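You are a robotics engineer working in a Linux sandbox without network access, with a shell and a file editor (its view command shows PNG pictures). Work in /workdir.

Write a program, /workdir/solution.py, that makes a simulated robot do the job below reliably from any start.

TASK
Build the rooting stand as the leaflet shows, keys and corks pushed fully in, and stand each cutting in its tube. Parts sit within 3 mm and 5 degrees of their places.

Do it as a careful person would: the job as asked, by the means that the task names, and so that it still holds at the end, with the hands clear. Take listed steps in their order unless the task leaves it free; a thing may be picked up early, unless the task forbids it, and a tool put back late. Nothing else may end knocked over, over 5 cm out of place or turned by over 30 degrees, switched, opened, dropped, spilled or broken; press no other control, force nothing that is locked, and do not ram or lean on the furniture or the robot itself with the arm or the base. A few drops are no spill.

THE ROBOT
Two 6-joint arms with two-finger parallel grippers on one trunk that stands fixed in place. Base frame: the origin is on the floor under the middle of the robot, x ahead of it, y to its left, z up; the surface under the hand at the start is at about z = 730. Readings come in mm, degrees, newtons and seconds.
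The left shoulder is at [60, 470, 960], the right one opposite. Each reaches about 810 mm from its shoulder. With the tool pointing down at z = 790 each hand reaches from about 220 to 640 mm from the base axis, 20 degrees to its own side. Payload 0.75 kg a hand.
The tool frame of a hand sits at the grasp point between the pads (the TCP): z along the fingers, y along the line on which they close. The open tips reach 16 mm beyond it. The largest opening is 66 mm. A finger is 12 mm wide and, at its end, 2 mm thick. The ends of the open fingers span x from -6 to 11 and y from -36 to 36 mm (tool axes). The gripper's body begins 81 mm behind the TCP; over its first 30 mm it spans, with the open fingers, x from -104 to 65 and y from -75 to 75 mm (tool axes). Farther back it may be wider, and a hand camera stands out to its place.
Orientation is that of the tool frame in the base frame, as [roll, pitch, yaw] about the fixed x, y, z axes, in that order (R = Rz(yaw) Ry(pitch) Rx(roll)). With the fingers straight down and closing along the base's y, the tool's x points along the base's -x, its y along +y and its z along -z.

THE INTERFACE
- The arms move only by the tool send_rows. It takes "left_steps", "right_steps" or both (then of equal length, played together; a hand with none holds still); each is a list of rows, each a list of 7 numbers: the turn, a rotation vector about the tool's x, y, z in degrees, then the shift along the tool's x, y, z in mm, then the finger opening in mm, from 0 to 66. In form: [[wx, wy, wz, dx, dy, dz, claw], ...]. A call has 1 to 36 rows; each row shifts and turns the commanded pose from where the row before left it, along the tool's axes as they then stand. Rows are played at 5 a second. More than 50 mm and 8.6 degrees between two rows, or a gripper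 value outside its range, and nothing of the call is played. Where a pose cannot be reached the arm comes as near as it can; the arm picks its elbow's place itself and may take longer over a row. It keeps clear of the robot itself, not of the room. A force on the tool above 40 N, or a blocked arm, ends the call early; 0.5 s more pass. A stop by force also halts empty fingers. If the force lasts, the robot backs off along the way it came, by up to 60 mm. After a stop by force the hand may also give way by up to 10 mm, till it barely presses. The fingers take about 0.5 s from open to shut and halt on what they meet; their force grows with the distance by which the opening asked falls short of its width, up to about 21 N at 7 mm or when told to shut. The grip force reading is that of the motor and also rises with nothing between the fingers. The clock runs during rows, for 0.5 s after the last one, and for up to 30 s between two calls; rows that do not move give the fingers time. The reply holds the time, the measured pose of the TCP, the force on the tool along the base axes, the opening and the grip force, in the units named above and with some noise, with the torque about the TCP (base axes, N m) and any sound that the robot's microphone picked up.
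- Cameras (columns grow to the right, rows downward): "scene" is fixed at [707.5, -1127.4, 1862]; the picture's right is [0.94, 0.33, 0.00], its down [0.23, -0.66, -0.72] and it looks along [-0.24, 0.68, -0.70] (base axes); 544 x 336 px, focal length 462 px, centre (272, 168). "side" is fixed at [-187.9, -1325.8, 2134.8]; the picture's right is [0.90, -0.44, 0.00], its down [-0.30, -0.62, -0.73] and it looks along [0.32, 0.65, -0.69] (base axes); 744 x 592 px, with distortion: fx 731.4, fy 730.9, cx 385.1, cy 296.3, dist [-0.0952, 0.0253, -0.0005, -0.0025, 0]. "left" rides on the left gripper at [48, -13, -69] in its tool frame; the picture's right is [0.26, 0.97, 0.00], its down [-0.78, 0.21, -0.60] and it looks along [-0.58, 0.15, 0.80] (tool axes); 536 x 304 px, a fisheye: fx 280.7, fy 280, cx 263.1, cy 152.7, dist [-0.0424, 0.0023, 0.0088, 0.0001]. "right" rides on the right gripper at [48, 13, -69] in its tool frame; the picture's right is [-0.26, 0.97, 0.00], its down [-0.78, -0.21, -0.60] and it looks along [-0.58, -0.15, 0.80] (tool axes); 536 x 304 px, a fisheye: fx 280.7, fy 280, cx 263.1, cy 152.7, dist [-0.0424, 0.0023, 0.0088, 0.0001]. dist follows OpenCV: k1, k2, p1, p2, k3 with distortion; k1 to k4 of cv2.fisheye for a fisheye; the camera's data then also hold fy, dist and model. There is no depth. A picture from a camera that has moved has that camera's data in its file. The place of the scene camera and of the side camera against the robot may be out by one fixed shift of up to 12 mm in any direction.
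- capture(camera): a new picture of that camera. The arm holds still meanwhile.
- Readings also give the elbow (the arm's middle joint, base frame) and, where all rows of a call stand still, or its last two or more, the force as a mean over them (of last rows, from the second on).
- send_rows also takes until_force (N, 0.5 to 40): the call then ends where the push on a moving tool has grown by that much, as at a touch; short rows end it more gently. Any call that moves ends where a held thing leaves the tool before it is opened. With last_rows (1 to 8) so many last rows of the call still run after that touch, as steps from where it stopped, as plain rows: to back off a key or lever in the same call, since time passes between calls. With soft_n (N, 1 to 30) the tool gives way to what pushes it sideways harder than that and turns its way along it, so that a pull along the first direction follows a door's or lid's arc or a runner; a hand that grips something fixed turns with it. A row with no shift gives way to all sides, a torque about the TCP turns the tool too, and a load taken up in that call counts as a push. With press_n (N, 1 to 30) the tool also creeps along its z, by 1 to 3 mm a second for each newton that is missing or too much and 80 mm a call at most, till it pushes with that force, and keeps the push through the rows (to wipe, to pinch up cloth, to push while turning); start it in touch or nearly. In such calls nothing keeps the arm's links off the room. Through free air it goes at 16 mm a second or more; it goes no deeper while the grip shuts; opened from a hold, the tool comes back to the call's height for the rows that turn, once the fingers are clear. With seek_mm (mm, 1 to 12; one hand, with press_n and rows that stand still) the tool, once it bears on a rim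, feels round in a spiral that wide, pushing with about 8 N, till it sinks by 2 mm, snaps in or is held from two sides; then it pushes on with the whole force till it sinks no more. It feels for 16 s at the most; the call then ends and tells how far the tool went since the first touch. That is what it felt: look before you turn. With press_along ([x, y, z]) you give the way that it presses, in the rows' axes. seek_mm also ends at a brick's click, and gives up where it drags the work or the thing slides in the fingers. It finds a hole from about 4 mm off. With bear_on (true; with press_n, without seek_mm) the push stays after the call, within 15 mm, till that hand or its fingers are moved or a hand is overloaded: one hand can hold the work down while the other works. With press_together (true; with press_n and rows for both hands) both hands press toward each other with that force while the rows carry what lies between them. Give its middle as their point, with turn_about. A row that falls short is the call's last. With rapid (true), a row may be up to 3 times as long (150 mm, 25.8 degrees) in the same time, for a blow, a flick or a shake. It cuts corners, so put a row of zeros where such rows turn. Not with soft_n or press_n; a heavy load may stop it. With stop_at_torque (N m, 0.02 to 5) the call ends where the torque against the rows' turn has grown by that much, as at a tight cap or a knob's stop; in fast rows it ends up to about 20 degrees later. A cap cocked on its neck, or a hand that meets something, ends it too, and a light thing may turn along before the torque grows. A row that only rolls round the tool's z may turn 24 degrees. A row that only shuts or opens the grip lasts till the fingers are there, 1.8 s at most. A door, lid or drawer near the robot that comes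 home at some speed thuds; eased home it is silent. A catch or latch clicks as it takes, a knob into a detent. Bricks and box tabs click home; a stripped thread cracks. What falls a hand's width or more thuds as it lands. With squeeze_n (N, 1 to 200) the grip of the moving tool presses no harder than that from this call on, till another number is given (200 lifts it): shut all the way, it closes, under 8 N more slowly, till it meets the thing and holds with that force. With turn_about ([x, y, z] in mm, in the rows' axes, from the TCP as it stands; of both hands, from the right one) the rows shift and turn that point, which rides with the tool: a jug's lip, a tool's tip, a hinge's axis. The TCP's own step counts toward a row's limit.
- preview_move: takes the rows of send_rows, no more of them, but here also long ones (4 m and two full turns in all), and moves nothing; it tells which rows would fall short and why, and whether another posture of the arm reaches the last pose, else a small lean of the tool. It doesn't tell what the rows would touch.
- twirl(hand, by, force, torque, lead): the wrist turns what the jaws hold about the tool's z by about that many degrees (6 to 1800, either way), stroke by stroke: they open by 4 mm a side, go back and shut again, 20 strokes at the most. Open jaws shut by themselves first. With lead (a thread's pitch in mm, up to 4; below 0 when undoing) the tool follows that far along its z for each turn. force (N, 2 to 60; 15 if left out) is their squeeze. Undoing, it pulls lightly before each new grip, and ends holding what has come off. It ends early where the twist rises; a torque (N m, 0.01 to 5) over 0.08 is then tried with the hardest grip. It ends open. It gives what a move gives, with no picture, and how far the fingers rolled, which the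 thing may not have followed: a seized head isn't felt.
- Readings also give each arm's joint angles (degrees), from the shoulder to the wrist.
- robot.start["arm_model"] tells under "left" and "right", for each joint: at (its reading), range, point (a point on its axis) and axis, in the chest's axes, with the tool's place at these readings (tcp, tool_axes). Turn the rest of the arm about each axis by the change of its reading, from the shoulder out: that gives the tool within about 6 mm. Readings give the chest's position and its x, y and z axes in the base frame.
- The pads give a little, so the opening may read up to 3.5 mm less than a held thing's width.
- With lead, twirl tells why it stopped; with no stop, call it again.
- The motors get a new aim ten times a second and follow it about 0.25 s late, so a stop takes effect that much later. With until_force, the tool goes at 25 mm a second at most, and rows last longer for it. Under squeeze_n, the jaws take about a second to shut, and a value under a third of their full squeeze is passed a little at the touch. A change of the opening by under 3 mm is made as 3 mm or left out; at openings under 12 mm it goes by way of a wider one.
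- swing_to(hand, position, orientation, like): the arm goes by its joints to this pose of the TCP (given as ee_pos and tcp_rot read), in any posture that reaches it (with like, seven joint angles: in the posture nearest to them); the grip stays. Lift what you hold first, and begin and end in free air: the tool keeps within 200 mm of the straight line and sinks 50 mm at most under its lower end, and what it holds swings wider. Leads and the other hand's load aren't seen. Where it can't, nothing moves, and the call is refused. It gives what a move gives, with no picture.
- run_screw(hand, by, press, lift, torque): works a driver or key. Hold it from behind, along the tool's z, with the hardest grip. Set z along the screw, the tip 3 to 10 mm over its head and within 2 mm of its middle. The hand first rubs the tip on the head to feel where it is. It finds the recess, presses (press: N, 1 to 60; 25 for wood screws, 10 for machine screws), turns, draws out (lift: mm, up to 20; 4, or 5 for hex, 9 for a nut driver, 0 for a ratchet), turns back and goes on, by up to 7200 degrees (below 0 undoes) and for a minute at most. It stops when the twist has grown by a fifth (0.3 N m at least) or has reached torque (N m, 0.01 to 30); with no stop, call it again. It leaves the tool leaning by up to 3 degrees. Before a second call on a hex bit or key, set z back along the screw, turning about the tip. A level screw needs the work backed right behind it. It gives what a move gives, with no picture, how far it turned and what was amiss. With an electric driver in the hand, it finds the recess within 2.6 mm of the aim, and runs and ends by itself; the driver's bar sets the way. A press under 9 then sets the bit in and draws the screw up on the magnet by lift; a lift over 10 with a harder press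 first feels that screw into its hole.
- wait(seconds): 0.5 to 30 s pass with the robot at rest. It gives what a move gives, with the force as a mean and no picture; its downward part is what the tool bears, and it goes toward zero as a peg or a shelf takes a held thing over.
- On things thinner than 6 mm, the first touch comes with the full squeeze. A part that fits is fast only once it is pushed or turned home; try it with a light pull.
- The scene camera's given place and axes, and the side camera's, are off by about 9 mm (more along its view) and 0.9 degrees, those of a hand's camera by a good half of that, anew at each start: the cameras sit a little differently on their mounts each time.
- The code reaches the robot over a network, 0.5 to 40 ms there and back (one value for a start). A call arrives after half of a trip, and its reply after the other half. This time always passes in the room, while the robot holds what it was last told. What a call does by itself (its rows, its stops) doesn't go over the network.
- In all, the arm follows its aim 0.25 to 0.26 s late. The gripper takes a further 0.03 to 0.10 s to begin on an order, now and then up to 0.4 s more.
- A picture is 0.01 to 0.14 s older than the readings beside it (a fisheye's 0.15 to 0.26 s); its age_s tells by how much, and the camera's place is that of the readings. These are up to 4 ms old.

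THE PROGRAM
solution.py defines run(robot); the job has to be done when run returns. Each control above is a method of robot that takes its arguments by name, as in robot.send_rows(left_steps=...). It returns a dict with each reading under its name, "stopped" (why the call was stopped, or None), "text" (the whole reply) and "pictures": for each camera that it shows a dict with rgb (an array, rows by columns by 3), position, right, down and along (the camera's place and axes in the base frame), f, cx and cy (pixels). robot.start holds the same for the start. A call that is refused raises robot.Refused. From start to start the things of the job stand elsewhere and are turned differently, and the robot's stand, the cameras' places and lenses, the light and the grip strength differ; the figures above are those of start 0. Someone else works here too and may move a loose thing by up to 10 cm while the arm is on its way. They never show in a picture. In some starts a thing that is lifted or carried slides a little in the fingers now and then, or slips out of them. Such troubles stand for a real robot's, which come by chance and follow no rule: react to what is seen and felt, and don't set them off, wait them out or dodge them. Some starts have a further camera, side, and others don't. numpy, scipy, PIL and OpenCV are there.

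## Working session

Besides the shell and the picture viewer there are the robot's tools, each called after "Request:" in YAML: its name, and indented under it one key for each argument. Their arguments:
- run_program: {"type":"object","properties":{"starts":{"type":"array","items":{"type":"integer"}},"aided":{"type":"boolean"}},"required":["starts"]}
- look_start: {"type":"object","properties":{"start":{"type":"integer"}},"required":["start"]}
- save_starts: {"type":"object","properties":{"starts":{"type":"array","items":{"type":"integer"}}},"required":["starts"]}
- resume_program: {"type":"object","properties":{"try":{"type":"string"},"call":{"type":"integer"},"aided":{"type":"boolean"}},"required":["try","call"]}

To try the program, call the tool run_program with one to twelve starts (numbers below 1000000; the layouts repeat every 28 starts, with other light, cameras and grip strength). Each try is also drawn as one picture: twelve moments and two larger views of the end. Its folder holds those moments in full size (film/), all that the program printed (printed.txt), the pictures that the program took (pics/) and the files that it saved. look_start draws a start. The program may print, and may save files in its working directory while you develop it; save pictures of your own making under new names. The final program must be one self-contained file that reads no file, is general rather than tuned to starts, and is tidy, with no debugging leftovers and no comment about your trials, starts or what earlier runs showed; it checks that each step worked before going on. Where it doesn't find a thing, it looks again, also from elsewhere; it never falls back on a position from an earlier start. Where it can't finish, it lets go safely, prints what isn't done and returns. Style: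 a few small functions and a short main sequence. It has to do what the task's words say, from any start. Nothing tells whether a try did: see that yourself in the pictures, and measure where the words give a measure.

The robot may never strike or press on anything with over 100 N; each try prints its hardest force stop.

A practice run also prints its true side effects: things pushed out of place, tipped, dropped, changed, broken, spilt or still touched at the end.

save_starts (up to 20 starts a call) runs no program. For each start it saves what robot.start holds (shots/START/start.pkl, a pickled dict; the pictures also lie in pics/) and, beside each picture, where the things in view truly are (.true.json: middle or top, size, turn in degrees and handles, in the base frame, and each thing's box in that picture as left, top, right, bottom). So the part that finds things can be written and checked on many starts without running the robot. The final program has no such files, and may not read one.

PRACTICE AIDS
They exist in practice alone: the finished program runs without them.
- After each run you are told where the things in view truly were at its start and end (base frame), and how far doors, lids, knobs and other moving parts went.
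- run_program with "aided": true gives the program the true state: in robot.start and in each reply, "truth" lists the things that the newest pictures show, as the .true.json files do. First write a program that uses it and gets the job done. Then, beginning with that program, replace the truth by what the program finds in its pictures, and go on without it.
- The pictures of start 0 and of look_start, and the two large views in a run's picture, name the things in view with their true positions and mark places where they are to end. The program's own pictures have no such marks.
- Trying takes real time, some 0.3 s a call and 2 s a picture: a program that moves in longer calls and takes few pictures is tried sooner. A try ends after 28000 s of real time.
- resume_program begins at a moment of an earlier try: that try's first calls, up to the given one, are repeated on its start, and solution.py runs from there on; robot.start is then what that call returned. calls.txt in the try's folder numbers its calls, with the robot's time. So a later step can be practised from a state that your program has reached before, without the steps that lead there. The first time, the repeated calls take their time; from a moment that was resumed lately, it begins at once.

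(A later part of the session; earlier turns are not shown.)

```bash
cd /workdir; cat src/a_geom.py src/b_parts.py
```

```text
"""Builds the rooting stand: finds the parts with the hand cameras and fits them one by one.

Lengths are in mm and angles in radians; a pose is a 4x4 matrix in the robot's base frame.
"""
import itertools

import cv2
import numpy as np
from numpy.linalg import inv, norm
from scipy.spatial import ConvexHull
from scipy.spatial.transform import Rotation

DEG = np.pi / 180
TABLE = 730.0


# ---------------------------------------------------------------- poses

def pose(turn=(0, 0, 0), place=(0, 0, 0)):
    """Pose from a rotation (vector or matrix) and a place."""
    M = np.eye(4)
    M[:3, :3] = turn if np.ndim(turn) == 2 else cv2.Rodrigues(np.array(turn, float))[0]
    M[:3, 3] = place
    return M


def shift(x=0, y=0, z=0):
    return pose(place=(x, y, z))


def turn(x=0, y=0, z=0):
    return pose((x, y, z))


def spin(axis, angles):
    """Turns about one of the three axes, by one angle or an array of them."""
    M = np.tile(np.eye(4), (*np.shape(angles), 1, 1))
    i, j = (axis + 1) % 3, (axis + 2) % 3
    M[..., i, i] = M[..., j, j] = np.cos(angles)
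    M[..., j, i], M[..., i, j] = np.sin(angles), -np.sin(angles)
    return M


def circle(count):
    return spin(2, np.arange(count) * 2 * np.pi / count)


def apply(M, points):
    """The points as placed by a pose, or by each of an array of poses."""
    points = np.asarray(points)
    return points @ M[..., :3, :3].swapaxes(-1, -2) + (M[..., None, :3, 3] if M.ndim > 2 else M[:3, 3])


def rotvec(M):
    return Rotation.from_matrix(M[:3, :3]).as_rotvec()


def unit(v):
    return v / (norm(v, axis=-1, keepdims=True) + 1e-9)


def adjoint(M):
    """Takes a small (shift, turn) in the frame M to one about the base origin."""
    R = M[:3, :3]
    A = np.zeros((6, 6))
    A[:3, :3] = A[3:, 3:] = R
    A[:3, 3:] = np.cross(M[:3, 3], R.T).T
    return A


class Slack:
    """An uncertain small shift and turn in a chain of poses, with its spread in mm and degrees."""

    def __init__(self, mm=0, degrees=0):
        self.x = np.zeros(6)
        self.keep(mm, degrees)

    def keep(self, mm, degrees):
        """Takes the present value as the expected one, with a new spread."""
        self.expected = self.x
        self.spread = np.r_[np.ones(3) * mm, np.ones(3) * degrees * DEG]

    @property
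    def pose(self):
        return pose(self.x[3:], self.x[:3])


def follow(chain):
    """The pose at the end of a chain of poses and slacks, and the frame of each slack."""
    M, frames = np.eye(4), {}
    for link in chain:
        if isinstance(link, Slack):
            M = frames[link] = M @ link.pose
        else:
            M = M @ link
    return M, frames


# ---------------------------------------------------------------- shapes

def box(x0, x1, y0, y1, z0, z1):
    return np.array(list(itertools.product((x0, x1), (y0, y1), (z0, z1))), float)


def squared(*levels):
    """Corners of a piece given by (z, half length, half width) at some heights."""
    return np.concatenate([box(-a, a, -b, b, z, z)[::2] for z, a, b in levels])


def turned(*levels):
    """Corners of a round piece given by (z, radius) at some heights."""
    a = np.arange(32) * np.pi / 16
    return np.concatenate([np.c_[r * np.cos(a), r * np.sin(a), z + 0 * a] for z, r in levels])


def hull_edges(hull, step):
    """Rows of (point, direction, the normals of both faces) along the edges of a convex piece."""
    rows = []
    for i, k in np.ndindex(hull.neighbors.shape):
        j = hull.neighbors[i, k]
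        n1, n2 = hull.equations[i, :3], hull.equations[j, :3]
        if i < j and n1 @ n2 < .9995:
            a, b = hull.points[np.delete(hull.simplices[i], k)]
            n = max(1, round(norm(b - a) / step))
            along = a + (np.arange(n)[:, None] + .5) / n * (b - a)
            rows.append(np.c_[along, np.tile(np.r_[unit(np.cross(n1, n2)), n1, n2], (n, 1))])
    return np.concatenate(rows)


class Solid:
    """Convex pieces less convex holes, with points along the edges that a camera may see."""

    def __init__(self, pieces, holes=(), step=2.5):
        hulls = [ConvexHull(p) for p in (*pieces, *holes)]
        planes = [np.unique(h.equations.round(5), axis=0) for h in hulls]
        self.pieces, self.holes = planes[:len(pieces)], planes[len(pieces):]
        self.corners = np.concatenate(pieces)
        self.low, self.high = self.corners.min(0), self.corners.max(0)
        edges = [hull_edges(h, step) for h in hulls]
        self.piece_middle = np.concatenate([h.points.mean(0) + 0 * e[:, :3] for h, e in zip(hulls, edges)])
        self.frames = [e[::4, :3] for e in edges[:len(pieces)]]
        outer = np.concatenate([np.full(len(e), i < len(pieces)) for i, e in enumerate(edges)])
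        P, D, N1, N2 = np.split(np.concatenate(edges), 4, 1)
        around = np.arange(16) * np.pi / 8 + .1
        filled = sum(self.distance(P + .3 * (np.cos(a) * N1 + np.sin(a) * np.cross(D, N1))) < 0 for a in around)
        smooth = (N1 * N2).sum(1) > .93
        keep = np.where(smooth, outer & (abs(self.distance(P)) < .05), filled % 8 > 0)
        self.P, self.D, self.N1, self.N2, self.smooth = (a[keep] for a in (P, D, N1, N2, smooth))
        self.piece_middle = self.piece_middle[keep]
        self.jutting = (outer & (filled < 8) | smooth)[keep]

    def distance(self, points):
        """Signed distance of points from the surface (never too large)."""
        flat = points.reshape(-1, 3).T
        d = np.min([(p[:, :3] @ flat + p[:, 3:]).max(0) for p in self.pieces], 0)
        for p in self.holes:
            d = np.maximum(d, -(p[:, :3] @ flat + p[:, 3:]).max(0))
        return d.reshape(points.shape[:-1])

    def hides(self, points, eye):
        """Which points lie behind this solid, seen from the eye."""
        u = unit(eye - points) + 1e-9
        a, b = (self.low - points) / u, (self.high - points) / u
        near = np.maximum(np.minimum(a, b).max(1), .4)
        far = np.minimum(np.maximum(a, b).min(1), norm(eye - points, axis=1))
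        hit = far > near + .3
        if hit.any():
            t = near[hit, None] + (far - near)[hit, None] * np.linspace(.1, .99, 14) ** 1.6
            hit[hit] = self.distance(points[hit, None] + u[hit, None] * t[..., None]).min(1) < -.03
        return hit

    def facing(self, eyes):
        """How far each eye lies in front of the two faces at each edge point."""
        return [eyes @ N.T - (self.P * N).sum(1) for N in (self.N1, self.N2)]

    def edges(self, eye, rim_only):
        """Points and directions of the edges and rounded outlines that face the eye."""
        a, b = self.facing(eye)
        keep = np.where(self.smooth | rim_only, a * b < 0, ~self.jutting | (a > 0) | (b > 0))
        return self.P[keep], self.D[keep] * np.sign(b[keep, None])


# ---------------------------------------------------------------- parts

SOCKETS = (-52, 0, 52)
MORTISES = (-95, 95)
FINGER = [np.r_[box(-.5, 9.6, -.6, .2, 13, 13), box(-16, 18, 3.4, 20.5, -31.4, -31.4)],
          np.r_[box(-16, 18, 3.4, 20.5, -31.4, -31.4), box(-27, 29, 3.4, 27, -61, -51)]]


def finger_pieces(opening):
    """Corners of both fingertips, then of both fingers' roots, in the tool's frame."""
    return [(piece + [0, opening / 2, 0]) * [1, side, 1] for piece in FINGER for side in (1, -1)]


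def plate(width, height, slot, depth):
    sockets = [turned((max(height - 12, 0), 13.4), (height, 13.4)) + [x, 0, 0] for x in SOCKETS]
    slots = [box(x - 6.45, x + 6.45, -slot / 2, slot / 2, height - depth, height) for x in MORTISES]
    return Solid([box(-115, 115, -width / 2, width / 2, 0, height)], sockets + slots)


class Kind:
    """What like parts share. A part's origin is the middle of its foot, as it stands when fitted."""

    def __init__(self, name, colour, solid, symmetry=1, lies=(), bulk=None, mark=None, fixture=False):
        self.name, self.colour, self.solid, self.bulk = name, colour, solid, bulk or solid
        self.glass, self.symmetries = colour == "glass", circle(symmetry)
        corners = solid.corners if mark is None else mark
        self.middle, self.extent = (corners.min(0) + corners.max(0)) / 2, np.ptp(corners, axis=0)
        self.size = norm(self.extent)
        self.hull = bulk or Solid([corners], step=self.size / 30)
        self.rests = np.array([turn(*np.radians(r)) for r in ((0, 0, 0), *lies)])
        self.headings = spin(2, np.array([-.2, 0, .2])) if fixture else circle(24)
        self.perch = (0, 0) if fixture else (12, 12) if bulk else (0, 14)

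    def tilts(self, poses):
        """About which axes such a part may be turned: what stands on its foot stands level."""
        free = (poses[..., 2, 2] < .999) | (self is KEY)
        return np.stack([free, free, free | True], -1)


BASE = Kind("base", "wood", plate(76, 20, 26.7, 15), 2)
WIDE_RAIL = Kind("wide rail", "wood", plate(54, 10, 38.7, 10), 2)
NARROW_RAIL = Kind("narrow rail", "dark wood", plate(44, 10, 26.7, 10), 2)
UPRIGHT = Kind("upright", "wood", Solid(
    [squared((0, 4.5, 11.5), (2, 6, 13), (98.8, 6, 13), (100.8, 4.4, 11.4)), box(-6, 6, -26, 26, 14.4, 36.4),
     box(-6, 6, -19, 19, 30, 69)], [box(-6, 6, -5.55, 5.55, 80, 91.1)]), 2)
KEY = Kind("key", "brown", Solid(
    [box(-22.3, -5.8, -6.8, 6.8, 0, 21.8), np.r_[box(-7, 20.8, -5, 5, 0, 9.9), box(22.3, 22.3, -3.5, 3.5, 1.3, 8.5)]]),
    1, [(90, 0, 0), (-90, 0, 0)])
TUBE = Kind("tube", "glass", Solid([turned((0, 9), (5, 12.8), (100, 12.8))]), 24, [(0, 55, 0), (0, 85, 0)])
CORK = Kind("cork", "wood", Solid(
    [turned((0, 8.5), (12.2, 11.3)), turned((12, 14.4), (21, 14.4))], [turned((17, 3.7), (21, 5.8))]),
    24, [(0, 62, 0)])
STEM = turned((0, 2.8), (142, 2.8))
LEAVES = squared((126, 4, 1), (142, 24, 2), (172, 4, 2))
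CUTTINGS = [Kind(f"{c} cutting", c, Solid([STEM]), 2, bulk=Solid([STEM, LEAVES]), mark=LEAVES) for c in ("green", "purple", "red")]
MAT = box(-164, 164, -106, 106, 0, 8)
LEFT_MAT = Kind("mat with the holder", "mat", Solid(
    [box(-164, 164, -107.5, 107.5, 0, 8), box(6, 138, -95, -63, 7, 13)]
    + [box(x - 19.5, x + 19.5, -91.7, -66.3, 12, 27) for x in (28, 116)]), mark=MAT, fixture=True)
RIGHT_MAT = Kind("mat with the racks", "mat", Solid(
    [box(-164.5, 164.5, -104.5, 104.5, 0, 8), box(-119.4, 80.6, 47.4, 91.4, 7, 34), box(-139, 139, -84.5, -48.3, 7, 44.5)],
    [turned((12, 13.4), (34, 13.4)) + [x - 19.4, 69.4, 0] for x in (-68, 0, 68)]), mark=MAT, fixture=True)
TRAY = Kind("tray", "brown", Solid([box(-150, 150, -110, 110, 0, 38)]), fixture=True)
SHEET = pose((0, 30 * DEG, 0), (0, 0, 2))
LEAFLET = Kind("leaflet", "brown", Solid([np.r_[apply(SHEET, box(0, 1, -210, 210, 0, 297)), box(0, 150, -210, 210, 0, 0)]]),
               mark=apply(SHEET, box(0, 1, -190, -11, 17, 77)), fixture=True)
GAP = Kind("gap before the table", "", Solid([box(-140, 0, y, y + 100, -2, -1) for y in range(-500, 600, 100)], step=10))
CLUTTER = Kind("other things", "", Solid([box(x, x + 110, 120, 300, 0, 85) for x in range(-190, 250, 110)], step=10))

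# Where a part may be pinched: the point, the axis along which the fingers close, and the width there.
PINCHES = {
    BASE: [((x, 25.7, 17), 1, 24.6) for x in SOCKETS] + [((26, 0, 17), 0, 25.2)],
    UPRIGHT: [((0, 0, 58), 0, 12), ((0, 0, 58), 1, 38)],
    WIDE_RAIL: [((0, 0, 7), 1, 54)],
    NARROW_RAIL: [((0, 0, 7), 1, 44)],
    KEY: [((-14, 0, 14), 1, 13.6), ((-14, 0, 18), 0, 16.5)],
    TUBE: [((0, 0, 89), 1, 25.6), ((0, 0, 65), 1, 25.6)],
    CORK: [((0, 0, 16.5), 1, 28.8)],
    **{kind: [((0, 0, 117), 0, 5.6), ((0, 0, 117), 1, 5.6)] for kind in CUTTINGS}}


class Part:
    """A thing that lies loose, or that is carried by an arm or by another part."""

    def __init__(self, kind, M, holder=None):
        self.kind, self.match, self.likeness = kind, 0, 0
        self.put(M, holder)

    def put(self, M, holder=None, mm=(4, 4, 2), degrees=(1, 1, 4), pivot=None):
        """Sets the pose, and how far it may be out along and about the pivot's axes."""
        pivot = shift(*apply(M, self.kind.middle)) if pivot is None else pivot
        self.holder, self.slack = holder, Slack(mm, degrees)
        self.links = [inv(holder.pose) @ pivot if holder else pivot, self.slack, inv(pivot) @ M]

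    def chain_in(self, view):
        if self.holder is view.arm:
            return view.hand_chain + self.links
        return self.chain

    def pose_in(self, view):
        return follow(self.chain_in(view))[0]

    @property
    def chain(self):
        return (self.holder.chain if self.holder else []) + self.links

    @property
    def pose(self):
        return follow(self.chain)[0]

    @property
    def middle(self):
        return apply(self.pose, self.kind.middle)

    @property
    def seen(self):
        """Whether the pictures of the last fit bear this pose out."""
        return self.match > (.645 if self.kind.glass else .57) and self.likeness > .15

    def covers(self, point):
        return self.kind.hull.distance(apply(inv(self.pose), point)) < 6
```

```bash
cd /workdir; cat src/c_view.py src/d_arm.py
```

```text
# ---------------------------------------------------------------- pictures

# Middle and spread of log(red / green), log(blue / green) and log(green), counted from the table's.
COLOURS = {"table": ((0, 0, -.1), (.07, .1, .8)), "grey": ((.12, .21, -.5), (.07, .09, .4)),
           "wood": ((.39, -.23, -.2), (.15, .19, .7)), "dark wood": ((.41, .03, -.65), (.2, .2, .65)),
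           "ground": ((.08, .1, -.35), (.2, .25, .7)),
           "brown": ((.55, -.15, -.6), (.35, .6, 1.2)), "green": ((-.3, -.65, -.4), (.25, .4, .9)),
           "purple": ((.62, .7, -1.1), (.3, .35, 1)), "red": ((1.2, .15, -1.3), (.5, .3, 1)),
           "black": ((.15, .15, -1.9), (.3, .3, 1.2))}


class View:
    """A hand camera's picture, with the chain of poses that leads to the hand."""

    def __init__(self, picture, arm):
        self.arm, self.opening = arm, arm.width
        self.hand_slack = Slack(.4, .1)
        self.hand_chain = [*arm.chain, self.hand_slack]
        self.chain = [*self.hand_chain, *arm.mount]
        self.focal = np.array([picture["f"], picture["fy"]])
        self.centre = np.array([picture["cx"], picture["cy"]])
        self.lens = np.r_[picture["dist"][::-1], 1]
        self.rgb = cv2.GaussianBlur(picture["rgb"].astype(np.float32), (0, 0), .6)
        self.shades = {}
        self.update()
        self.mask_fingers()

    def update(self):
        self.pose = follow(self.chain)[0]
        self.hand = follow(self.hand_chain)[0]
        self.eye = self.pose[:3, 3]

    def mask_fingers(self):
        """Marks the pixels that neither a finger nor the picture's border spoils."""
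        self.free = np.zeros(self.rgb.shape[:2], np.uint8)
        self.free[4:-4, 4:-4] = 1
        for piece in finger_pieces(self.opening):
            pixels = self.project(apply(self.hand, piece))
            cv2.fillConvexPoly(self.free, cv2.convexHull(pixels.round().astype(np.int32)), 0)
        self.free = cv2.erode(self.free, np.ones((7, 7), np.uint8))

    def tones(self):
        red, green, blue = cv2.split(np.log(self.rgb + 6))
        return np.dstack([red - green, blue - green, green])

    def shade(self, colour):
        """How much each pixel is of this colour (0 to 255). Glass is what slightly tints the table or a mat."""
        if colour not in self.shades:
            tones = self.tones() - self.arm.table_tone
            if colour == "glass":
                cyan = cv2.GaussianBlur(.57 * tones[..., 1] - tones[..., 0], (0, 0), .7)
                plain = np.float32(abs(cyan) < .04)
                cyan -= cv2.blur(cyan * plain, (61, 61)) / (cv2.blur(plain, (61, 61)) + .05)
                share = np.clip(np.maximum(cyan, -.6 * cyan) / .04 - .25, 0, 1)
            elif colour == "mat":
                share = .5 + self.shade("grey") / 510 - self.shade("table") / 510
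            else:
                middle, spread = COLOURS[colour]
                share = 1 / (1 + (((tones - middle) / spread) ** 2).sum(2) ** 3)
            self.shades[colour] = (255 * share).astype(np.uint8)
        return self.shades[colour]

    def unexplained(self, parts, ground_only):
        """Marks the free pixels that none of these parts covers."""
        mask = self.free * (self.shade("ground") > 128 if ground_only else np.uint8(1))
        for part in parts:
            for frame in part.kind.solid.frames[part.kind.colour == "mat":]:
                pixels = self.project(apply(part.pose_in(self), frame))
                cv2.fillConvexPoly(mask, cv2.convexHull(pixels.round().astype(np.int32)), 0)
        return cv2.erode(mask, np.ones((5, 5), np.uint8))

    def project(self, points):
        C = (points - self.eye) @ self.pose[:3, :3]
        r = np.hypot(C[..., 0], C[..., 1]) + 1e-9
        a = np.minimum(np.arctan2(r, C[..., 2]), 1.5)
        return C[..., :2] * (a * np.polyval(self.lens, a * a) / r)[..., None] * self.focal + self.centre

    def ray(self, pixels):
        u = (pixels - self.centre) / self.focal
        a = bent = norm(u, axis=-1, keepdims=True)
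        for _ in range(5):
            a = bent / np.polyval(self.lens, a * a)
        return np.concatenate([unit(u) * np.sin(a), np.cos(a)], -1) @ self.pose[:3, :3].T

    def normals(self, points, directions):
        """Pixels of edge points, and the picture directions across the edges."""
        pixels = self.project(points)
        return pixels, unit(self.project(points + .2 * directions) - pixels)[..., ::-1] * [1, -1]

    def edge_offsets(self, pixels, across, reach, colour, faint=False):
        """How far across each expected edge the picture has one (or this colour ends), and how sure that is."""
        s = np.linspace(-1, 1, 25) * max(3.5, 2.5 * reach)
        line = pixels[:, None] + across[:, None] * s[:, None]
        image = self.shade(colour) if colour else self.rgb
        values = sum(sample(image, line + t * across[:, None, ::-1] * [1, -1]) / 3 for t in (-1.3, 0, 1.3))
        fall = values[:, :-2] - values[:, 2:]
        slope = np.maximum(fall, 0) if colour else norm(fall, axis=2) / (s[2] - s[0])
        a, b, c = slope[:, :-2], slope[:, 1:-1], slope[:, 2:]
        at = s[2:-2] + (s[1] - s[0]) * np.clip((a - c) / np.minimum(2 * (a - 2 * b + c), -1e-9), -1, 1)
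        contrast = (b / (800 if colour else values[:, 2:-2].mean(2) + 25)) ** 2
        weight = ((b > a) & (b >= c)) * contrast / (contrast + (.001 if faint else .007)) * np.exp(-.5 * (at / reach) ** 2)
        total = weight.sum(1) + 1e-9
        return (weight * at).sum(1) / total, total / (total + .15)


def sample(image, pixels):
    """The image's values at any array of pixels; zero outside."""
    flat = np.zeros((-(-pixels[..., 0].size // 1024), 1024, 2), np.float32)
    flat.reshape(-1, 2)[:pixels[..., 0].size] = pixels.reshape(-1, 2)
    values = cv2.remap(image, flat, None, cv2.INTER_LINEAR).reshape(-1, *image.shape[2:])
    return values[:pixels[..., 0].size].reshape(*pixels.shape[:-1], *image.shape[2:])


def seen_edges(view, part, others, rim_only=False):
    """The part's edge points and directions that nothing hides in this view."""
    M = part.pose_in(view)
    P, D = (part.kind.hull if rim_only else part.kind.solid).edges(apply(inv(M), view.eye), rim_only)
    keep = sample(view.free, view.project(apply(M, P))) > 0 if part.kind.name != "finger" else P[:, 2] > -29
    for other in others:
        if keep.any() and not other.kind.glass and not (rim_only and other is part):
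            back = inv(other.pose_in(view))
            keep[keep] = ~other.kind.solid.hides(apply(back @ M, P[keep]), apply(back, view.eye))
    return P[keep], D[keep]


def adjust(views, parts, slacks, others=(), reaches=(3, 2, 2, 1.5, 1.5, 1, 1, 1), roughly=False):
    """Sets the slacks so that the parts' edges meet those in the pictures; gives each part's match (0 to 1)."""
    columns = {s: slice(6 * i, 6 * i + 6) for i, s in enumerate(slacks)}
    spread = np.concatenate([s.spread for s in slacks]) + 1e-6
    for step, reach in enumerate(reaches):
        if step % 3 == 0:
            edges = {(v, p): seen_edges(v, p, {*parts, *others}, roughly) for v in views for p in parts}
        H, g = np.diag(spread ** -2), np.concatenate([s.expected - s.x for s in slacks]) / spread ** 2
        found = {p: [np.zeros(3)] for p in parts}
        for (view, part), (P, D) in edges.items():
            if len(P) < 6:
                continue
            M, part_frames = follow(part.chain_in(view))
            P = apply(M, P)
            pixels, across = view.normals(P, D @ M[:3, :3].T)
            offset, weight = view.edge_offsets(pixels, across, reach, roughly and part.kind.colour, part.kind.glass)
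            found[part].append(weight * np.exp(-.5 * offset ** 2))
            pull = np.stack([((view.project(P + e) - pixels) * across).sum(1) for e in np.eye(3) * .01], 1) / .01
            A = np.zeros((6, len(g)))
            for sign, frames in ((1, part_frames), (-1, follow(view.chain)[1])):
                for slack in frames.keys() & columns.keys():
                    A[:, columns[slack]] += sign * adjoint(frames[slack])
            J = np.c_[pull, np.cross(P, pull)]
            weighted = J.T * weight / (1 + reach) ** 2
            H += A.T @ (weighted @ J) @ A
            g += A.T @ (weighted @ offset)
        change = np.linalg.solve(H * spread * spread[:, None], g * spread) * spread
        for slack in slacks:
            slack.x = slack.x + change[columns[slack]]
        for view in views:
            view.update()
    return {p: np.concatenate(w).mean() for p, w in found.items()}


# ---------------------------------------------------------------- arms

SHOULDERS = {"left": (60.3, 469.7, 959.8), "right": (60.3, -469.7, 959.8)}
LINKS = ((0, 0, 0), (0, 0, 0), (59.5, 0, 300), (0, 0, 299.7), (0, 0, 0), (0, 0, 199.6))
AXES = (2, 1, 1, 2, 1, 2)
JOINT_LOW = np.radians([-120, -60, 24, -130, 12, -170])
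JOINT_HIGH = np.radians([120, 66, 165, 130, 122, 170])
JOINT_PLAY = np.radians([.1, .85, .4, .2, .2, .2])


def tool_pose(side, joints):
    M = shift(*SHOULDERS[side])
    for i, (link, axis) in enumerate(zip(LINKS, AXES)):
        M = M @ shift(*link) @ spin(axis, joints[..., i])
    return M


def joints_for(side, M):
    """Joint angles for tool poses; a pose out of reach gives a straight elbow."""
    x, y, z = np.moveaxis(M[..., :3, 3] - LINKS[5][2] * M[..., :3, 2] - SHOULDERS[side], -1, 0)
    upper, fore, crook = norm(LINKS[2]), LINKS[3][2], np.arctan2(LINKS[2][0], LINKS[2][2])
    bend = np.arccos(np.clip((x * x + y * y + z * z - upper ** 2 - fore ** 2) / (2 * upper * fore), -1, 1))
    waist = np.arctan2(y, x)
    lean = np.arctan2(np.hypot(x, y), z) - np.arctan2(fore * np.sin(bend), upper + fore * np.cos(bend))
    W = spin(1, -lean - bend) @ spin(2, -waist) @ M
    return np.stack([waist, lean - crook, bend + crook, np.arctan2(W[..., 1, 2], W[..., 0, 2]),
                     np.arccos(np.clip(W[..., 2, 2], -1, 1)), np.arctan2(W[..., 2, 1], -W[..., 2, 0])], -1)


def camera_pose(picture):
    axes = np.c_[picture["right"], picture["down"], picture["along"]]
    return pose(Rotation.from_matrix(axes).as_matrix(), picture["position"])


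class Arm:
    """One arm. Its poses are true ones: the joints' readings plus offsets that the pictures give."""

    def __init__(self, robot, side):
        self.robot, self.side = robot, side
        self.offsets = [Slack(0, np.eye(3)[axis] * d) for axis, d in zip(AXES, (.5, .5, .5, 2, 2, 3))]
        self.mount = [inv(self.read_pose(robot.start)) @ camera_pose(robot.start["pictures"][side]), Slack(5, .4)]
        self.take(robot.start)
        self.aim, self.lag, self.opening = self.reading, np.zeros(6), 66

    def read_pose(self, reply):
        rotation = Rotation.from_euler("xyz", reply[f"{self.side}_tcp_rot"], degrees=True)
        return pose(rotation.as_matrix(), reply[f"{self.side}_ee_pos"])

    def take(self, reply):
        self.reading = joints_for(self.side, self.read_pose(reply))
        self.force = np.array(reply[f"{self.side}_contact_force"])
        self.width = reply[f"{self.side}_gripper_width"]

    @property
    def joints(self):
        return self.reading + [s.x.sum() for s in self.offsets]

    @property
    def pose(self):
        return tool_pose(self.side, self.joints)

    @property
    def chain(self):
        links = [(shift(*link) @ spin(axis, q), s) for link, axis, q, s in zip(LINKS, AXES, self.reading, self.offsets)]
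        return [shift(*SHOULDERS[self.side]), *itertools.chain(*links)]

    def look(self):
        picture = self.robot.capture(camera=self.side)["pictures"][self.side]
        self.reading = joints_for(self.side, camera_pose(picture) @ inv(self.mount[0]))
        return View(picture, self)

    def send(self, aims, **options):
        """Plays a row for each of these aims of the joints; tells whether all were played."""
        for start in range(0, len(aims), 36):
            poses = tool_pose(self.side, np.array([self.aim, *aims[start:start + 36]]))
            rows = [np.r_[rotvec(D) / DEG, D[:3, 3], self.opening].tolist() for D in inv(poses[:-1]) @ poses[1:]]
            reply = self.robot.send_rows(**{f"{self.side}_steps": rows}, **options)
            self.take(reply)
            self.aim = aims[start:start + 36][-1]
            if reply["stopped"] or "out of reach" in reply["text"] or "press_n" in options:
                self.aim = self.reading - self.lag
                return False
        return True

    def follow(self, path, touching=False, **options):
        """Goes through joint angles, leading each joint by the play of its friction."""
        path = np.array([self.joints, *path])
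        earlier = path[np.maximum(np.arange(1, len(path)) - 4, 0)]
        lead = JOINT_PLAY * np.clip((path[1:] - earlier) / (.1 * DEG), -1, 1)
        aims = path[1:] + self.reading - self.joints - self.lag + lead
        done = self.send([*aims, aims[-1]], **options)
        if done and not touching:
            self.lag += .5 * (self.reading - self.aim + lead[-1] - self.lag) * abs(lead[-1]) / JOINT_PLAY
            self.lag = np.clip(self.lag, *(self.reading - self.aim + 1.5 * s * JOINT_PLAY for s in (-1, 1)))
        return done

    def line(self, target, step=10, **options):
        """Goes straight to a pose of the tool."""
        start, D = self.pose, inv(self.pose) @ target
        count = int(max(norm(D[:3, 3]) / step, norm(rotvec(D)) / (4 * DEG))) + 1
        poses = [start @ pose(rotvec(D) * t, D[:3, 3] * t) for t in np.arange(1, count + 1) / count]
        return self.follow(joints_for(self.side, np.array(poses)), **options)

    def grip(self, opening, **options):
        self.opening = float(np.clip(opening, 0, 66))
        self.send([self.aim] * 4, **options)


def sweep(side, corners, step=28):
    """Joint angles in small steps along straight lines in joint space."""
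    path = []
    for a, b in zip(corners, corners[1:]):
        M = tool_pose(side, np.linspace(a, b, 11))
        D = inv(M[:-1]) @ M[1:]
        pace = max(max(norm(d[:3, 3]) / step, norm(rotvec(d)) / (6 * DEG)) for d in D)
        path += list(np.linspace(a, b, int(max(10 * pace, abs(b - a).max() / (6 * DEG))) + 2)[1:])
```

```bash
cd /workdir; cat src/e_find.py src/f_plan.py
```

```text
# ---------------------------------------------------------------- finding things

RANDOM = np.random.default_rng(0)


def likeness(kind, poses, masks):
    """For each pose, how much more of the kind's colour lies inside its outline than around it."""
    hull, sums = kind.hull, np.zeros((3, 2, len(poses)))
    fraction = np.arange(len(hull.P)) * .618 % 1
    for view, mask in masks.items():
        a, b = hull.facing(apply(inv(poses), [view.eye])[:, 0])
        rim = np.flatnonzero(a * b < 0)
        which, edge = np.divmod(rim, len(hull.P))
        outward = unit(abs(b.flat[rim])[:, None] * hull.N1[edge] + abs(a.flat[rim])[:, None] * hull.N2[edge])
        P, t = hull.P[edge], fraction[edge, None]
        points = np.array([P + (hull.piece_middle[edge] - P) * (.05 + .7 * t * t), P + outward * (1 + 9 * t * t)])
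        pixels = view.project(np.einsum("nij,knj->kni", poses[which, :3, :3], points) + poses[which, :3, 3])
        seen = sample(mask, pixels) * min(1, 250 / norm(poses[:, :3, 3].mean(0) - view.eye))
        for i, values in enumerate((seen * sample(view.shade(kind.colour), pixels) / 255, seen, 0 * seen + 1)):
            sums[i] += [np.bincount(which, v, len(poses)) for v in values]
    inside, around = sums[0] / (sums[1] + .08 * sums[2] + 1)
    return inside - around


def resting(kind, turns, middles):
    """Poses with these turns and middles, lifted or lowered to lie on the table or a little above it."""
    poses = turns.copy()
    poses[:, :3, 3] = middles - apply(turns, [kind.middle])[:, 0]
    foot = apply(poses, kind.solid.corners)[..., 2].min(1)
    poses[:, 2, 3] += np.clip(foot, *np.add(TABLE, kind.perch)) - foot
    return poses


def blobs(kind, views, masks, area, count):
    """The places where all views show a patch of the kind's colour."""
    x, y = np.meshgrid(np.arange(*area[:2], 4.), np.arange(*area[2:], 4.))
    width = np.median(kind.extent) / 4
    heights = resting(kind, kind.rests, np.zeros(3))[:, 2] @ [*kind.middle, 1]
    found = []
    for z in np.unique((heights // 6) * 6 + 3 + np.ptp(kind.perch) // 2):
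        pixels = [v.project(np.dstack([x, y, z + 0 * x])) for v in views]
        seen = np.array([sample(m, p) for m, p in zip(masks.values(), pixels)], float)
        share = sum(sample(v.shade(kind.colour), p) * s for v, p, s in zip(views, pixels, seen))
        share /= seen.sum(0) + .08 * len(views)
        patch = cv2.GaussianBlur(share, (0, 0), width / 4) - cv2.GaussianBlur(share, (0, 0), width)
        peaks = patch >= cv2.dilate(patch, np.ones((7, 7)))
        found += zip(patch[peaks], x[peaks], y[peaks], itertools.repeat(z))
    places = []
    for _, *place in sorted(found, reverse=True):
        if len(places) < count and all(norm(np.subtract(place, p)) > 25 for p in places):
            places.append(np.array(place))
    return places


def scatter(kind, poses, step, count):
    """The poses, each with random neighbours that are off by about this share of the kind's size."""
    poses = poses.repeat(count, 0)
    steps = RANDOM.normal(size=(len(poses), 6)) * step * (np.arange(len(poses)) % count > 0)[:, None]
    turns = np.tile(np.eye(4), (len(poses), 1, 1))
    turns[:, :3, :3] = Rotation.from_rotvec(steps[:, 3:] * kind.tilts(poses) * 1.5).as_matrix() @ poses[:, :3, :3]
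    middles = kind.middle + steps[:, None, :3] * (kind.extent + kind.size / 5)
    return resting(kind, turns, apply(poses, middles)[:, 0])


def climb(kind, turns, place, masks, steps):
    """The likeliest pose near these turns and this place, by ever smaller random steps, with its likeness."""
    poses = scatter(kind, resting(kind, turns, place), 1.5 * steps[0], 1 + int(1200 * steps[0]) // len(turns))
    for step in steps:
        best = np.argsort(-likeness(kind, poses, masks))[:2 + int(step * 50)]
        poses = scatter(kind, poses[best], step, 12)
    scores = likeness(kind, poses, masks)
    return scores.max(), poses[scores.argmax()]


def best_views(views, place, count=8):
    """The nearest views that show this place."""
    around = place + box(-20, 20, -20, 20, -5, 15)
    return sorted(views, key=lambda v: norm(v.eye - place) / (sample(v.free, v.project(around)).mean() + .01))[:count]


def search(kind, views, known, area, count=1, sure=True):
    """Parts of this kind in the area that no known part accounts for, the likeliest first."""
    masks = {v: v.unexplained([] if kind in CUTTINGS else known, kind.glass) for v in views}
    guesses = []
    for place in blobs(kind, views, masks, area, 3 * count + 3):
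        near = {v: masks[v] for v in best_views(views, place)}
        turns = (kind.headings[:, None] @ kind.rests).reshape(-1, 4, 4)
        guesses.append((*climb(kind, turns, place, near, (.1, .08, .06, .04)), near))
    found = []
    for score, M, near in sorted(guesses, key=lambda g: -g[0]):
        middle = apply(M, kind.middle)
        if len(found) < count and score > .1 and not any(p.covers(middle) for p in found):
            tries = [polish(kind, headings @ rest, middle, near, known)
                     for rest in kind.rests for headings in np.array_split(kind.headings, 2)]
            part = max(tries, key=lambda p: p.match + p.likeness)
            if (part.seen or not sure) and not any(p.covers(part.middle) for p in found):
                found.append(part)
    return found


def polish(kind, turns, middle, masks, known):
    """The part that fits best near this place, first by its colour and then by its edges."""
    score, M = climb(kind, turns, middle, masks, np.geomspace(.08, .015, 7))
    part = Part(kind, M)
    part.put(M, mm=4, degrees=kind.tilts(M) * 8 + (2 if kind in CUTTINGS else .05))
    part.match = adjust(list(masks), [part], [part.slack], known, np.geomspace(3, 1, 9))[part]
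    part.likeness = likeness(kind, part.pose[None], masks)[0]
    return part


def learn_colours(arm, views):
    """Finds the table's tone in the arm's camera: the commonest of the greenest pixels."""
    tones = np.concatenate([v.tones()[v.free > 0][::20] for v in views])
    greenness = -tones[:, :2].sum(1)
    arm.table_tone = np.median(tones[abs(greenness - np.percentile(greenness, 90)) < .06], 0)


def fit_fingers(arm, views):
    """Finds where the camera sits on the hand from the fingers in its pictures."""
    fingers = [Part(Kind("finger", "black", Solid([tip])), arm.pose, arm) for tip in finger_pieces(views[0].opening)[:2]]
    adjust(views, fingers, arm.mount[1:], reaches=np.geomspace(25, 3, 12), roughly=True)
    adjust(views, fingers, arm.mount[1:], reaches=np.geomspace(3, 1, 6))
    arm.mount[1].keep(.3, .4)
    for view in views:
        view.mask_fingers()


def level(part, height, mm=6, degrees=3):
    """Takes the part as standing level at this height over the table."""
    M = part.pose
    flat = pose((0, 0, np.arctan2(M[1, 0], M[0, 0])), (*M[:2, 3], TABLE + height))
    part.put(flat, mm=(mm, mm, .2), degrees=(.02, .02, degrees))
    return part


def table_edge(views):
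    """The x at which the table begins."""
    x, y = np.meshgrid(np.arange(180., 360), np.arange(-400., 450, 10))
    pixels = [v.project(np.dstack([x, y, TABLE + 0 * x])) for v in views]
    votes = sum(sample(v.free, p) * (sample(np.maximum(v.shade("table"), v.shade("grey")), p) - 128.) for v, p in zip(views, pixels))
    return np.percentile(x[0, np.cumsum(votes, 1).argmin(1)], 30)


def calibrate(arms, views):
    """Finds the joints' offsets and the cameras' places from the large flat things, and gives those things."""
    for arm in arms:
        own = [v for v in views if v.arm is arm]
        learn_colours(arm, own)
        fit_fingers(arm, own)
    slacks = [s for arm in arms for s in (*arm.offsets, arm.mount[1])]
    parts = [level(search(BASE, views, [], (280, 680, -160, 260), sure=False)[0], 0, 15, 6)]
    adjust(views, parts, slacks + [parts[0].slack], reaches=np.geomspace(20, 3, 15), roughly=True)
    adjust(views, parts, slacks + [parts[0].slack], reaches=np.geomspace(4, 1.5, 9))
    y = parts[0].middle[1]
    for kind, height, area in ((WIDE_RAIL, 8, (300, 680, y + 60, 560)), (NARROW_RAIL, 8, (300, 680, y + 60, 560)),
                               (LEFT_MAT, 0, (300, 680, y + 60, 560)), (RIGHT_MAT, 0, (300, 680, -440, y - 60))):
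        parts.append(level(search(kind, views, parts, area, sure=False)[0], height))
    slacks += [p.slack for p in parts]
    adjust(views, parts, slacks, reaches=np.geomspace(10, 3, 6), roughly=True)
    adjust(views, parts, slacks, reaches=np.geomspace(4, 1.5, 9))
    adjust(views, parts, slacks + [v.hand_slack for v in views], reaches=(1.5, 1, 1, 1, 1, 1))
    return parts


# ---------------------------------------------------------------- planning

PAD = shift(4.5, 0, 8)
BODY = ([(0, y, -97, 18) for y in (-62, -31, 0, 31, 62)] + [(48, y, -85, 21) for y in (-12, 12)]
        + [(-40, 0, -110, 28), (-70, 0, -112, 28), (-94, 0, -118, 28), (0, 0, -135, 42), (0, 0, -200, 42)])
PLATFORM = Part(Kind("robot", "", Solid([box(-100, 200, -600, 600, -50, 105)], step=50)), shift(z=TABLE))


def finger_spheres():
    """Rows of (x, y, z, radius) that fill one shut finger."""
    rows = []
    for z in (12, 8, 3, -3, -10, -19, -30, -44, -60, -76):
        x0, x1, y0, y1 = (np.interp(z, (-56, -31, 13), v) for v in ((-27, -16, -.5), (29, 18, 9.6), (3.4, 3.4, -.6), (27, 20.5, .2)))
        r = (y1 - y0) / 2
        rows += [(x, y0 + r, z, r) for x in np.linspace(x0 + r, x1 - r, 3)]
    return np.array(rows)


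HAND = np.r_[finger_spheres(), finger_spheres() * [1, -1, 1, 1], BODY]
HAND_OPENS = np.outer(np.sign(HAND[:, 1]) * (HAND[:, 2] > -80), [0, .5, 0])


def clearance(centres, radii, obstacles):
    """How far each set of spheres keeps from the table and the obstacles, up to 30 mm."""
    gaps = np.minimum(centres[..., 2] - TABLE, 30 + radii).ravel()
    for part in obstacles:
        bulk, local = part.kind.bulk, apply(inv(part.pose), centres.reshape(-1, 3))
        near = np.maximum(bulk.low - local, local - bulk.high).max(1) < gaps
        if near.any():
            gaps[near] = np.minimum(gaps[near], bulk.distance(local[near]))
    return gaps.reshape(centres.shape[:-1]) - radii


def hand_room(poses, openings, obstacles):
    """The hand's clearance in each pose; the thin fingertips may come closer than the rest."""
    centres = apply(poses, HAND[:, :3] + np.multiply.outer(openings, HAND_OPENS))
    return (clearance(centres, HAND[:, 3], obstacles) + np.interp(HAND[:, 2], (-80, -20, 12), (-6, 0, 4))).min(-1)


def part_room(kind, poses, obstacles):
    points = np.concatenate(kind.bulk.frames)
    return clearance(apply(poses, points[::1 + len(points) // 60]), 0, obstacles).min(-1)


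def joint_room(side, poses):
    """How many degrees the joints keep from their limits."""
    joints = joints_for(side, poses)
    return np.minimum(joints - JOINT_LOW, JOINT_HIGH - joints).min(-1) / DEG


def comfort(side, poses, openings, ways, obstacles):
    """How well the hand can work at each pose, also when shifted by each way and when drawn back (0 if it can't)."""
    stations = np.array([poses, poses @ shift(z=-35), *(shift(*way) @ poses for way in ways)])
    joints = joints_for(side, stations)
    ease = joint_room(side, stations).min(0) * (np.ptp(joints, axis=0).max(-1) < 60 * DEG)
    room, fit = np.zeros(len(poses)), ease > 0
    if fit.any():
        room[fit] = np.min([hand_room(M[fit], openings[fit], obstacles) for M in stations[:2]], 0)
    lean, camera_up = np.arccos(np.clip(-poses[:, 2, 2], -1, 1)), poses[:, 2, 0]
    return (np.clip(ease / 14, 0, 1) ** .5 * np.clip(room / 10, 0, 1) * np.exp(-lean ** 2 / 2)
            * np.interp(camera_up, (-1, -.2), (.3, 1)))


def grasps(kind):
    """The tool's poses in a part's frame at which it can be pinched, with the widths and the openings before."""
    leans = (spin(1, np.arange(36) * 10 * DEG)[:, None] @ circle(2)).reshape(-1, 4, 4) @ inv(PAD)
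    closing = (turn(z=np.pi / 2), np.eye(4), turn(x=np.pi / 2))
    rows = [(shift(*point) @ closing[axis] @ leans, np.full(72, width), np.full(72, min(width + gap, 66)))
            for point, axis, width in PINCHES[kind] for gap in (10, 20)]
    return [np.concatenate(column) for column in zip(*rows)]


def best_by_grasp(side, kind, places, ways, obstacles):
    """For each grasp, the comfort at the best of these places (or their like turns), and that place."""
    tools, _, openings = grasps(kind)
    places = (np.array(places)[:, None] @ kind.symmetries).reshape(-1, 4, 4)
    values = comfort(side, (places[:, None] @ tools).reshape(-1, 4, 4), np.tile(openings, len(places)), ways, obstacles)
    values = values.reshape(len(places), -1)
    return values.max(0), places[values.argmax(0)]
```

```bash
cd /workdir; cat w/x_survey.py w/rec.py w/off.py w/f2.py w/p1.py w/build.py w/par.sh
```

```text
import sys; sys.path.insert(0,'/workdir/w'); import rec
SURVEY=np.radians([[15,5,95,15,45,-150],[20,25,70,-15,80,-135],[30,35,45,0,95,-135],[55,10,95,-30,55,-150],[45,15,80,-30,70,-60],[25,15,80,15,75,15],[10,-15,115,15,95,15],[60,40,40,0,115,30],[40,5,95,0,65,60],[60,40,50,-15,55,135],[40,45,35,15,85,105],[5,15,90,30,50,135]])
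PARK=np.radians([-20,-15,100,0,85,0])
MIRROR={'left':np.array([-1,1,1,-1,1,-1]),'right':1}
def run(robot):
    robot=rec.Rec(robot); arms=[Arm(robot,s) for s in SHOULDERS]
    for a in arms: a.follow(sweep(a.side,[a.joints,PARK*MIRROR[a.side]]))
    for a in arms:
        E=[]
        for q in SURVEY*MIRROR[a.side]:
            a.follow(sweep(a.side,[a.joints,q])); robot.capture(camera=a.side); E.append((a.joints-q)/DEG)
        a.follow(sweep(a.side,[a.joints,PARK*MIRROR[a.side]]))
        pass
import pickle,time,cv2,numpy as np
def pack(r):
    r=dict(r); r['pictures']={k:dict(p,rgb=cv2.imencode('.png',p['rgb'])[1]) for k,p in (r.get('pictures') or {}).items()}; return r
def unpack(r):
    r=dict(r); r['pictures']={k:dict(p,rgb=cv2.imdecode(p['rgb'],1)) for k,p in r['pictures'].items()}; return r
class Rec:
    def __init__(s,robot): s.robot=robot; s.start=robot.start; s.Refused=robot.Refused; s.f=open('rec.pkl','wb'); s.n=0; s.last=robot.start; s.truth={}; s.log('start',{},robot.start)
    def log(s,name,kw,r): pickle.dump((name,kw,pack(r)),s.f); s.f.flush()
    def __getattr__(s,name):
        def call(**kw):
            r=getattr(s.robot,name)(**kw); s.n+=1; s.log(name,kw,r); s.last=r; return r
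        return call
def load(run):
    out=[]
    with open(f'/workdir/runs/{run}/rec.pkl','rb') as f:
        while True:
            try: out.append(pickle.load(f))
            except EOFError: return out
# offline helpers
import sys,pickle,time,types,os,glob; sys.path.insert(0,'/workdir/w')
import rec,build
from mont import mont
exec(compile(build.source(),'solution_src','exec'))
np.set_printoptions(precision=2,suppress=True,linewidth=170)
class Stub:
    def __init__(s,start): s.start=start
    def capture(s,camera): return s.next
KN={'stand base':BASE,'wide rail':WIDE_RAIL,'narrow rail':NARROW_RAIL,'stand upright':UPRIGHT,'tenon key':KEY,'rooting tube':TUBE,'cork collar':CORK,**{k.name:k for k in CUTTINGS}}
def survey_run(s): return sorted(glob.glob(f'/workdir/runs/00[789]_start{s}'))[-1].split('/')[-1]
def load_views(run,n=None):
    L=rec.load(run); robot=Stub(rec.unpack(L[0][2])); arms={s:Arm(robot,s) for s in SHOULDERS}; views=[]; truth={}
    for name,kw,r in L[1:]:
        if name=='capture':
            robot.next=rec.unpack(r); views.append(arms[kw['camera']].look()); views[-1].truth=r.get('truth')
            for t in r.get('truth') or []: truth[(t['name'],tuple(t['centre']))]=t
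            if len(views)==n: break
        elif 'left_ee_pos' in r:
            for a in arms.values(): a.take(r)
    return arms,views,list(truth.values())
def truth_part(t):
    k=KN[t['name']]; c=k.middle if k not in CUTTINGS else (k.bulk.low+k.bulk.high)/2
    return Part(k,shift(*t['centre'])@turn(z=t['yaw']*DEG)@shift(*-c))
def draw(v,parts,scale=2,gamma=.7):
    im=cv2.resize((255*(np.clip(v.rgb[...,::-1],0,255)/255)**gamma).astype(np.uint8),None,fx=scale,fy=scale,interpolation=cv2.INTER_CUBIC)
    for p in parts:
        P,_=seen_edges(v,p,parts)
        for u in (v.project(apply(p.pose_in(v),P))+.5)*scale-.5: cv2.circle(im,(int(round(u[0])),int(round(u[1]))),1 if scale>2 else 0,(255,255,0),-1)
    return im
def crop(v,parts,c,r=45,scale=4):
    im=draw(v,parts,scale); u=(v.project(np.array(c,float))*scale).astype(int); im=cv2.copyMakeBorder(im,*[r*scale]*4,0)
    return im[max(u[1],0):max(u[1],0)+2*r*scale,max(u[0],0):max(u[0],0)+2*r*scale]
def ortho(v,M,xr,yr,ppm=5,gamma=.7,tick=10):
    x,y=np.meshgrid(np.arange(*xr,1/ppm),np.arange(yr[1],yr[0],-1/ppm)); uv=v.project(apply(M,np.stack([x,y,0*x],-1).reshape(-1,3))).reshape(*x.shape,2).astype(np.float32)
    im=cv2.remap((255*(v.rgb[...,::-1]/255)**gamma).astype(np.uint8),uv[...,0],uv[...,1],cv2.INTER_CUBIC)
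    for t in range(int(np.ceil(xr[0]/tick))*tick,int(xr[1]),tick):
        X=int((t-xr[0])*ppm); cv2.line(im,(X,0),(X,8),(255,255,0)); cv2.putText(im,str(t),(X-8,18),0,.3,(255,255,0))
    for t in range(int(np.ceil(yr[0]/tick))*tick,int(yr[1]),tick):
        Y=int((yr[1]-t)*ppm); cv2.line(im,(0,Y),(8,Y),(255,255,0)); cv2.putText(im,str(t),(10,Y+3),0,.3,(255,255,0))
    return im
def calvec(a): return np.r_[[s.x.sum()/DEG for s in a.offsets],a.mount[1].x[:3],a.mount[1].x[3:]/DEG]
def calibrated(s):
    arms,views,truth=load_views(survey_run(s)); c=pickle.load(open(f'/workdir/w/cal_{s}.pkl','rb'))
    for h,a in arms.items():
        for x,y in zip((*a.offsets,a.mount[1]),c['cal'][h]): x.x=y
        learn_colours(a,[v for v in views if v.arm is a])
    for v,x in zip(views,c['hs']): v.hand_slack.x=x; v.update(); v.mask_fingers()
    K={k.name:k for k in(*KN.values(),LEFT_MAT,RIGHT_MAT,LEAFLET,TRAY)}; parts=[Part(K[n],M) for n,M in c['parts']]
    b=[p for p in parts if p.kind is BASE][0]; d=b.middle-[t for t in truth if t['name']=='stand base'][0]['centre']
    for t in truth: t['centre']=list(t['centre']+d)
    return arms,views,truth,parts
exec(open('/workdir/w/off.py').read())
def tilt(p): return np.arccos(np.clip(p.pose[2,2],-1,1))/DEG
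for s in map(int,sys.argv[1:]):
    arms,views,truth=load_views(survey_run(s)); t0=time.time()
    parts=calibrate(list(arms.values()),views); t1=time.time(); m=adjust(views,parts,[parts[0].slack],reaches=(1,)); 
    d=parts[0].middle-[t for t in truth if t['name']=='stand base'][0]['centre']
    for t in truth: t['centre']=list(t['centre']+d)
    out=f'{s:2d} {min(m.values()):.2f} {d.round()[:2]}'; yl,yr=parts[3].middle[1],parts[4].middle[1]
    parts+=search(UPRIGHT,views,parts[:3],(300,700,yl-130,yl),2)
    for k,ar in((LEAFLET,(620,850,-300,200)),(TRAY,(300,700,-650,-300))): parts+=search(k,views,parts,ar,sure=False)
    edge=table_edge(views); out+=f' {edge:.0f}'; n0=len(parts); parts+=[Part(GAP,shift(edge,0,TABLE)),Part(CLUTTER,parts[3].pose)]
    for k,n in(*[(k,1) for k in CUTTINGS],(KEY,2),(CORK,3),(TUBE,3)): parts+=search(k,views,parts,(edge,780,yl-260,yl+115) if k is KEY else (edge,780,yr-160,yl-100),count=n)
    for t in truth:
        k=KN[t['name']]; c=lambda p: apply(p.pose,(k.bulk.low+k.bulk.high)/2)
        p=min([p for p in parts if p.kind is k],key=lambda p:norm(c(p)-t['centre']),default=None); e=norm((c(p)-t['centre'])[:2]) if p else 99
        if e>6 or abs(tilt(p)-t['tilt'])>6 or k in CUTTINGS and abs((rotvec(p.pose)[2]/DEG-t['yaw']+90)%180-90)>15: out+=f" {t['name'][-4:]}{np.array(t['centre']).round()}t{t['tilt']}"+(f"={p.likeness*100:.0f}+{p.match*100:.0f}:{e:.0f}/{tilt(p):.0f}/{rotvec(p.pose)[2]/DEG%180:.0f}" if e<50 else 'MISS')
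    print(out,round(t1-t0),round(time.time()-t1))
    pickle.dump(dict(cal={h:[x.x for x in(*a.offsets,a.mount[1])] for h,a in arms.items()},hs=[v.hand_slack.x for v in views],parts=[(p.kind.name,p.pose) for p in parts[:n0]],small=[(p.kind.name,p.pose) for p in parts[n0:]]),open(f'w/cal_{s}.pkl','wb'))
exec(open('/workdir/w/off.py').read())
K={k.name:k for k in(*KN.values(),LEFT_MAT,RIGHT_MAT,LEAFLET,TRAY,GAP,CLUTTER)}
def scene(s):
    c=pickle.load(open(f'/workdir/w/cal_{s}.pkl','rb')); return [Part(K[n],M) for n,M in c['parts']+c['small']]+[PLATFORM]
def steps(order=(0,1,2)):
    up=np.array([0,0,1.])
    S=[(UPRIGHT,shift(x,0,5.6),up*35) for x in MORTISES]+[(WIDE_RAIL,shift(z=42),up*85),(NARROW_RAIL,shift(z=74.6),up*52)]
    S+=[(KEY,turn(z=a)@shift(-95.2,0,86),np.array([-45*np.cos(a),0,0])) for a in(0,np.pi)]
    S+=[(TUBE,shift(x,0,8),up*97) for x in SOCKETS[::-1]]+[(CORK,shift(x,0,96),up*32) for x in SOCKETS[::-1]]
    return S+[(k,shift(x,0,11)@turn(z=60*DEG),up*126) for k,x in zip(CUTTINGS,SOCKETS[::-1])]
if __name__=='__main__':
  parts=scene(0); 
  pick={}
  for k in(UPRIGHT,WIDE_RAIL,NARROW_RAIL,KEY,TUBE,CORK,*CUTTINGS):
    side='left' if k in(UPRIGHT,WIDE_RAIL,NARROW_RAIL,KEY) else 'right'
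    p=[p for p in parts if p.kind is k and p.pose[2,2]>.95][0]; pick[k]=best_by_grasp(side,k,[p.pose],[(0,0,50)],parts)[0]
  print({k.name:round(v.max(),2) for k,v in pick.items()})
  for x,y in((340,20),(380,-20),(380,20),(380,60),(420,20),(460,20)):
    for yaw in map(int,sys.argv[1:]):
        B=shift(x,y,TABLE)@turn(z=yaw*DEG); obs=[p for p in parts if p.kind in(LEFT_MAT,RIGHT_MAT,LEAFLET,PLATFORM.kind)]+[Part(BASE,B)]; out=[]
        for k,G,w in steps():
            side='left' if k in(UPRIGHT,WIDE_RAIL,NARROW_RAIL,KEY) else 'right'; obs.append(Part(k,B@G))
            v,_=best_by_grasp(side,k,[B@G],[B[:3,:3]@w],obs); i=(v*pick[k]).argmax(); g=grasps(k)[0][i]
            out.append(f"{v[i]*pick[k][i]/pick[k].max()*99:2.0f}/{np.arccos(-g[2,2])/DEG:2.0f}")
        print(x,y,f'{yaw:4d}',' '.join(out))
import sys,glob
def source(files=None): return ''.join(open(f).read() for f in sorted(glob.glob('/workdir/src/*.py')) if not files or f.split('/')[-1][0] in files)
if __name__=='__main__':
    open('/workdir/solution.py','w').write(source()+''.join('\n\n'+open(f).read() for f in sys.argv[1:]))
#!/bin/bash
# par.sh script starts...
export OMP_NUM_THREADS=1 OPENBLAS_NUM_THREADS=1
f=$1; shift; a=("$@"); n=$(( (${#a[@]}+1)/2 ))
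python3 $f ${a[@]:0:$n} > /workdir/w/o1.txt 2>&1 &
python3 $f ${a[@]:$n} > /workdir/w/o2.txt 2>&1; wait
cat /workdir/w/o1.txt /workdir/w/o2.txt | sed 's/np.float64//g;s/array//g;s/  */ /g;s/\b0\.\([0-9]\)/.\1/g'
```

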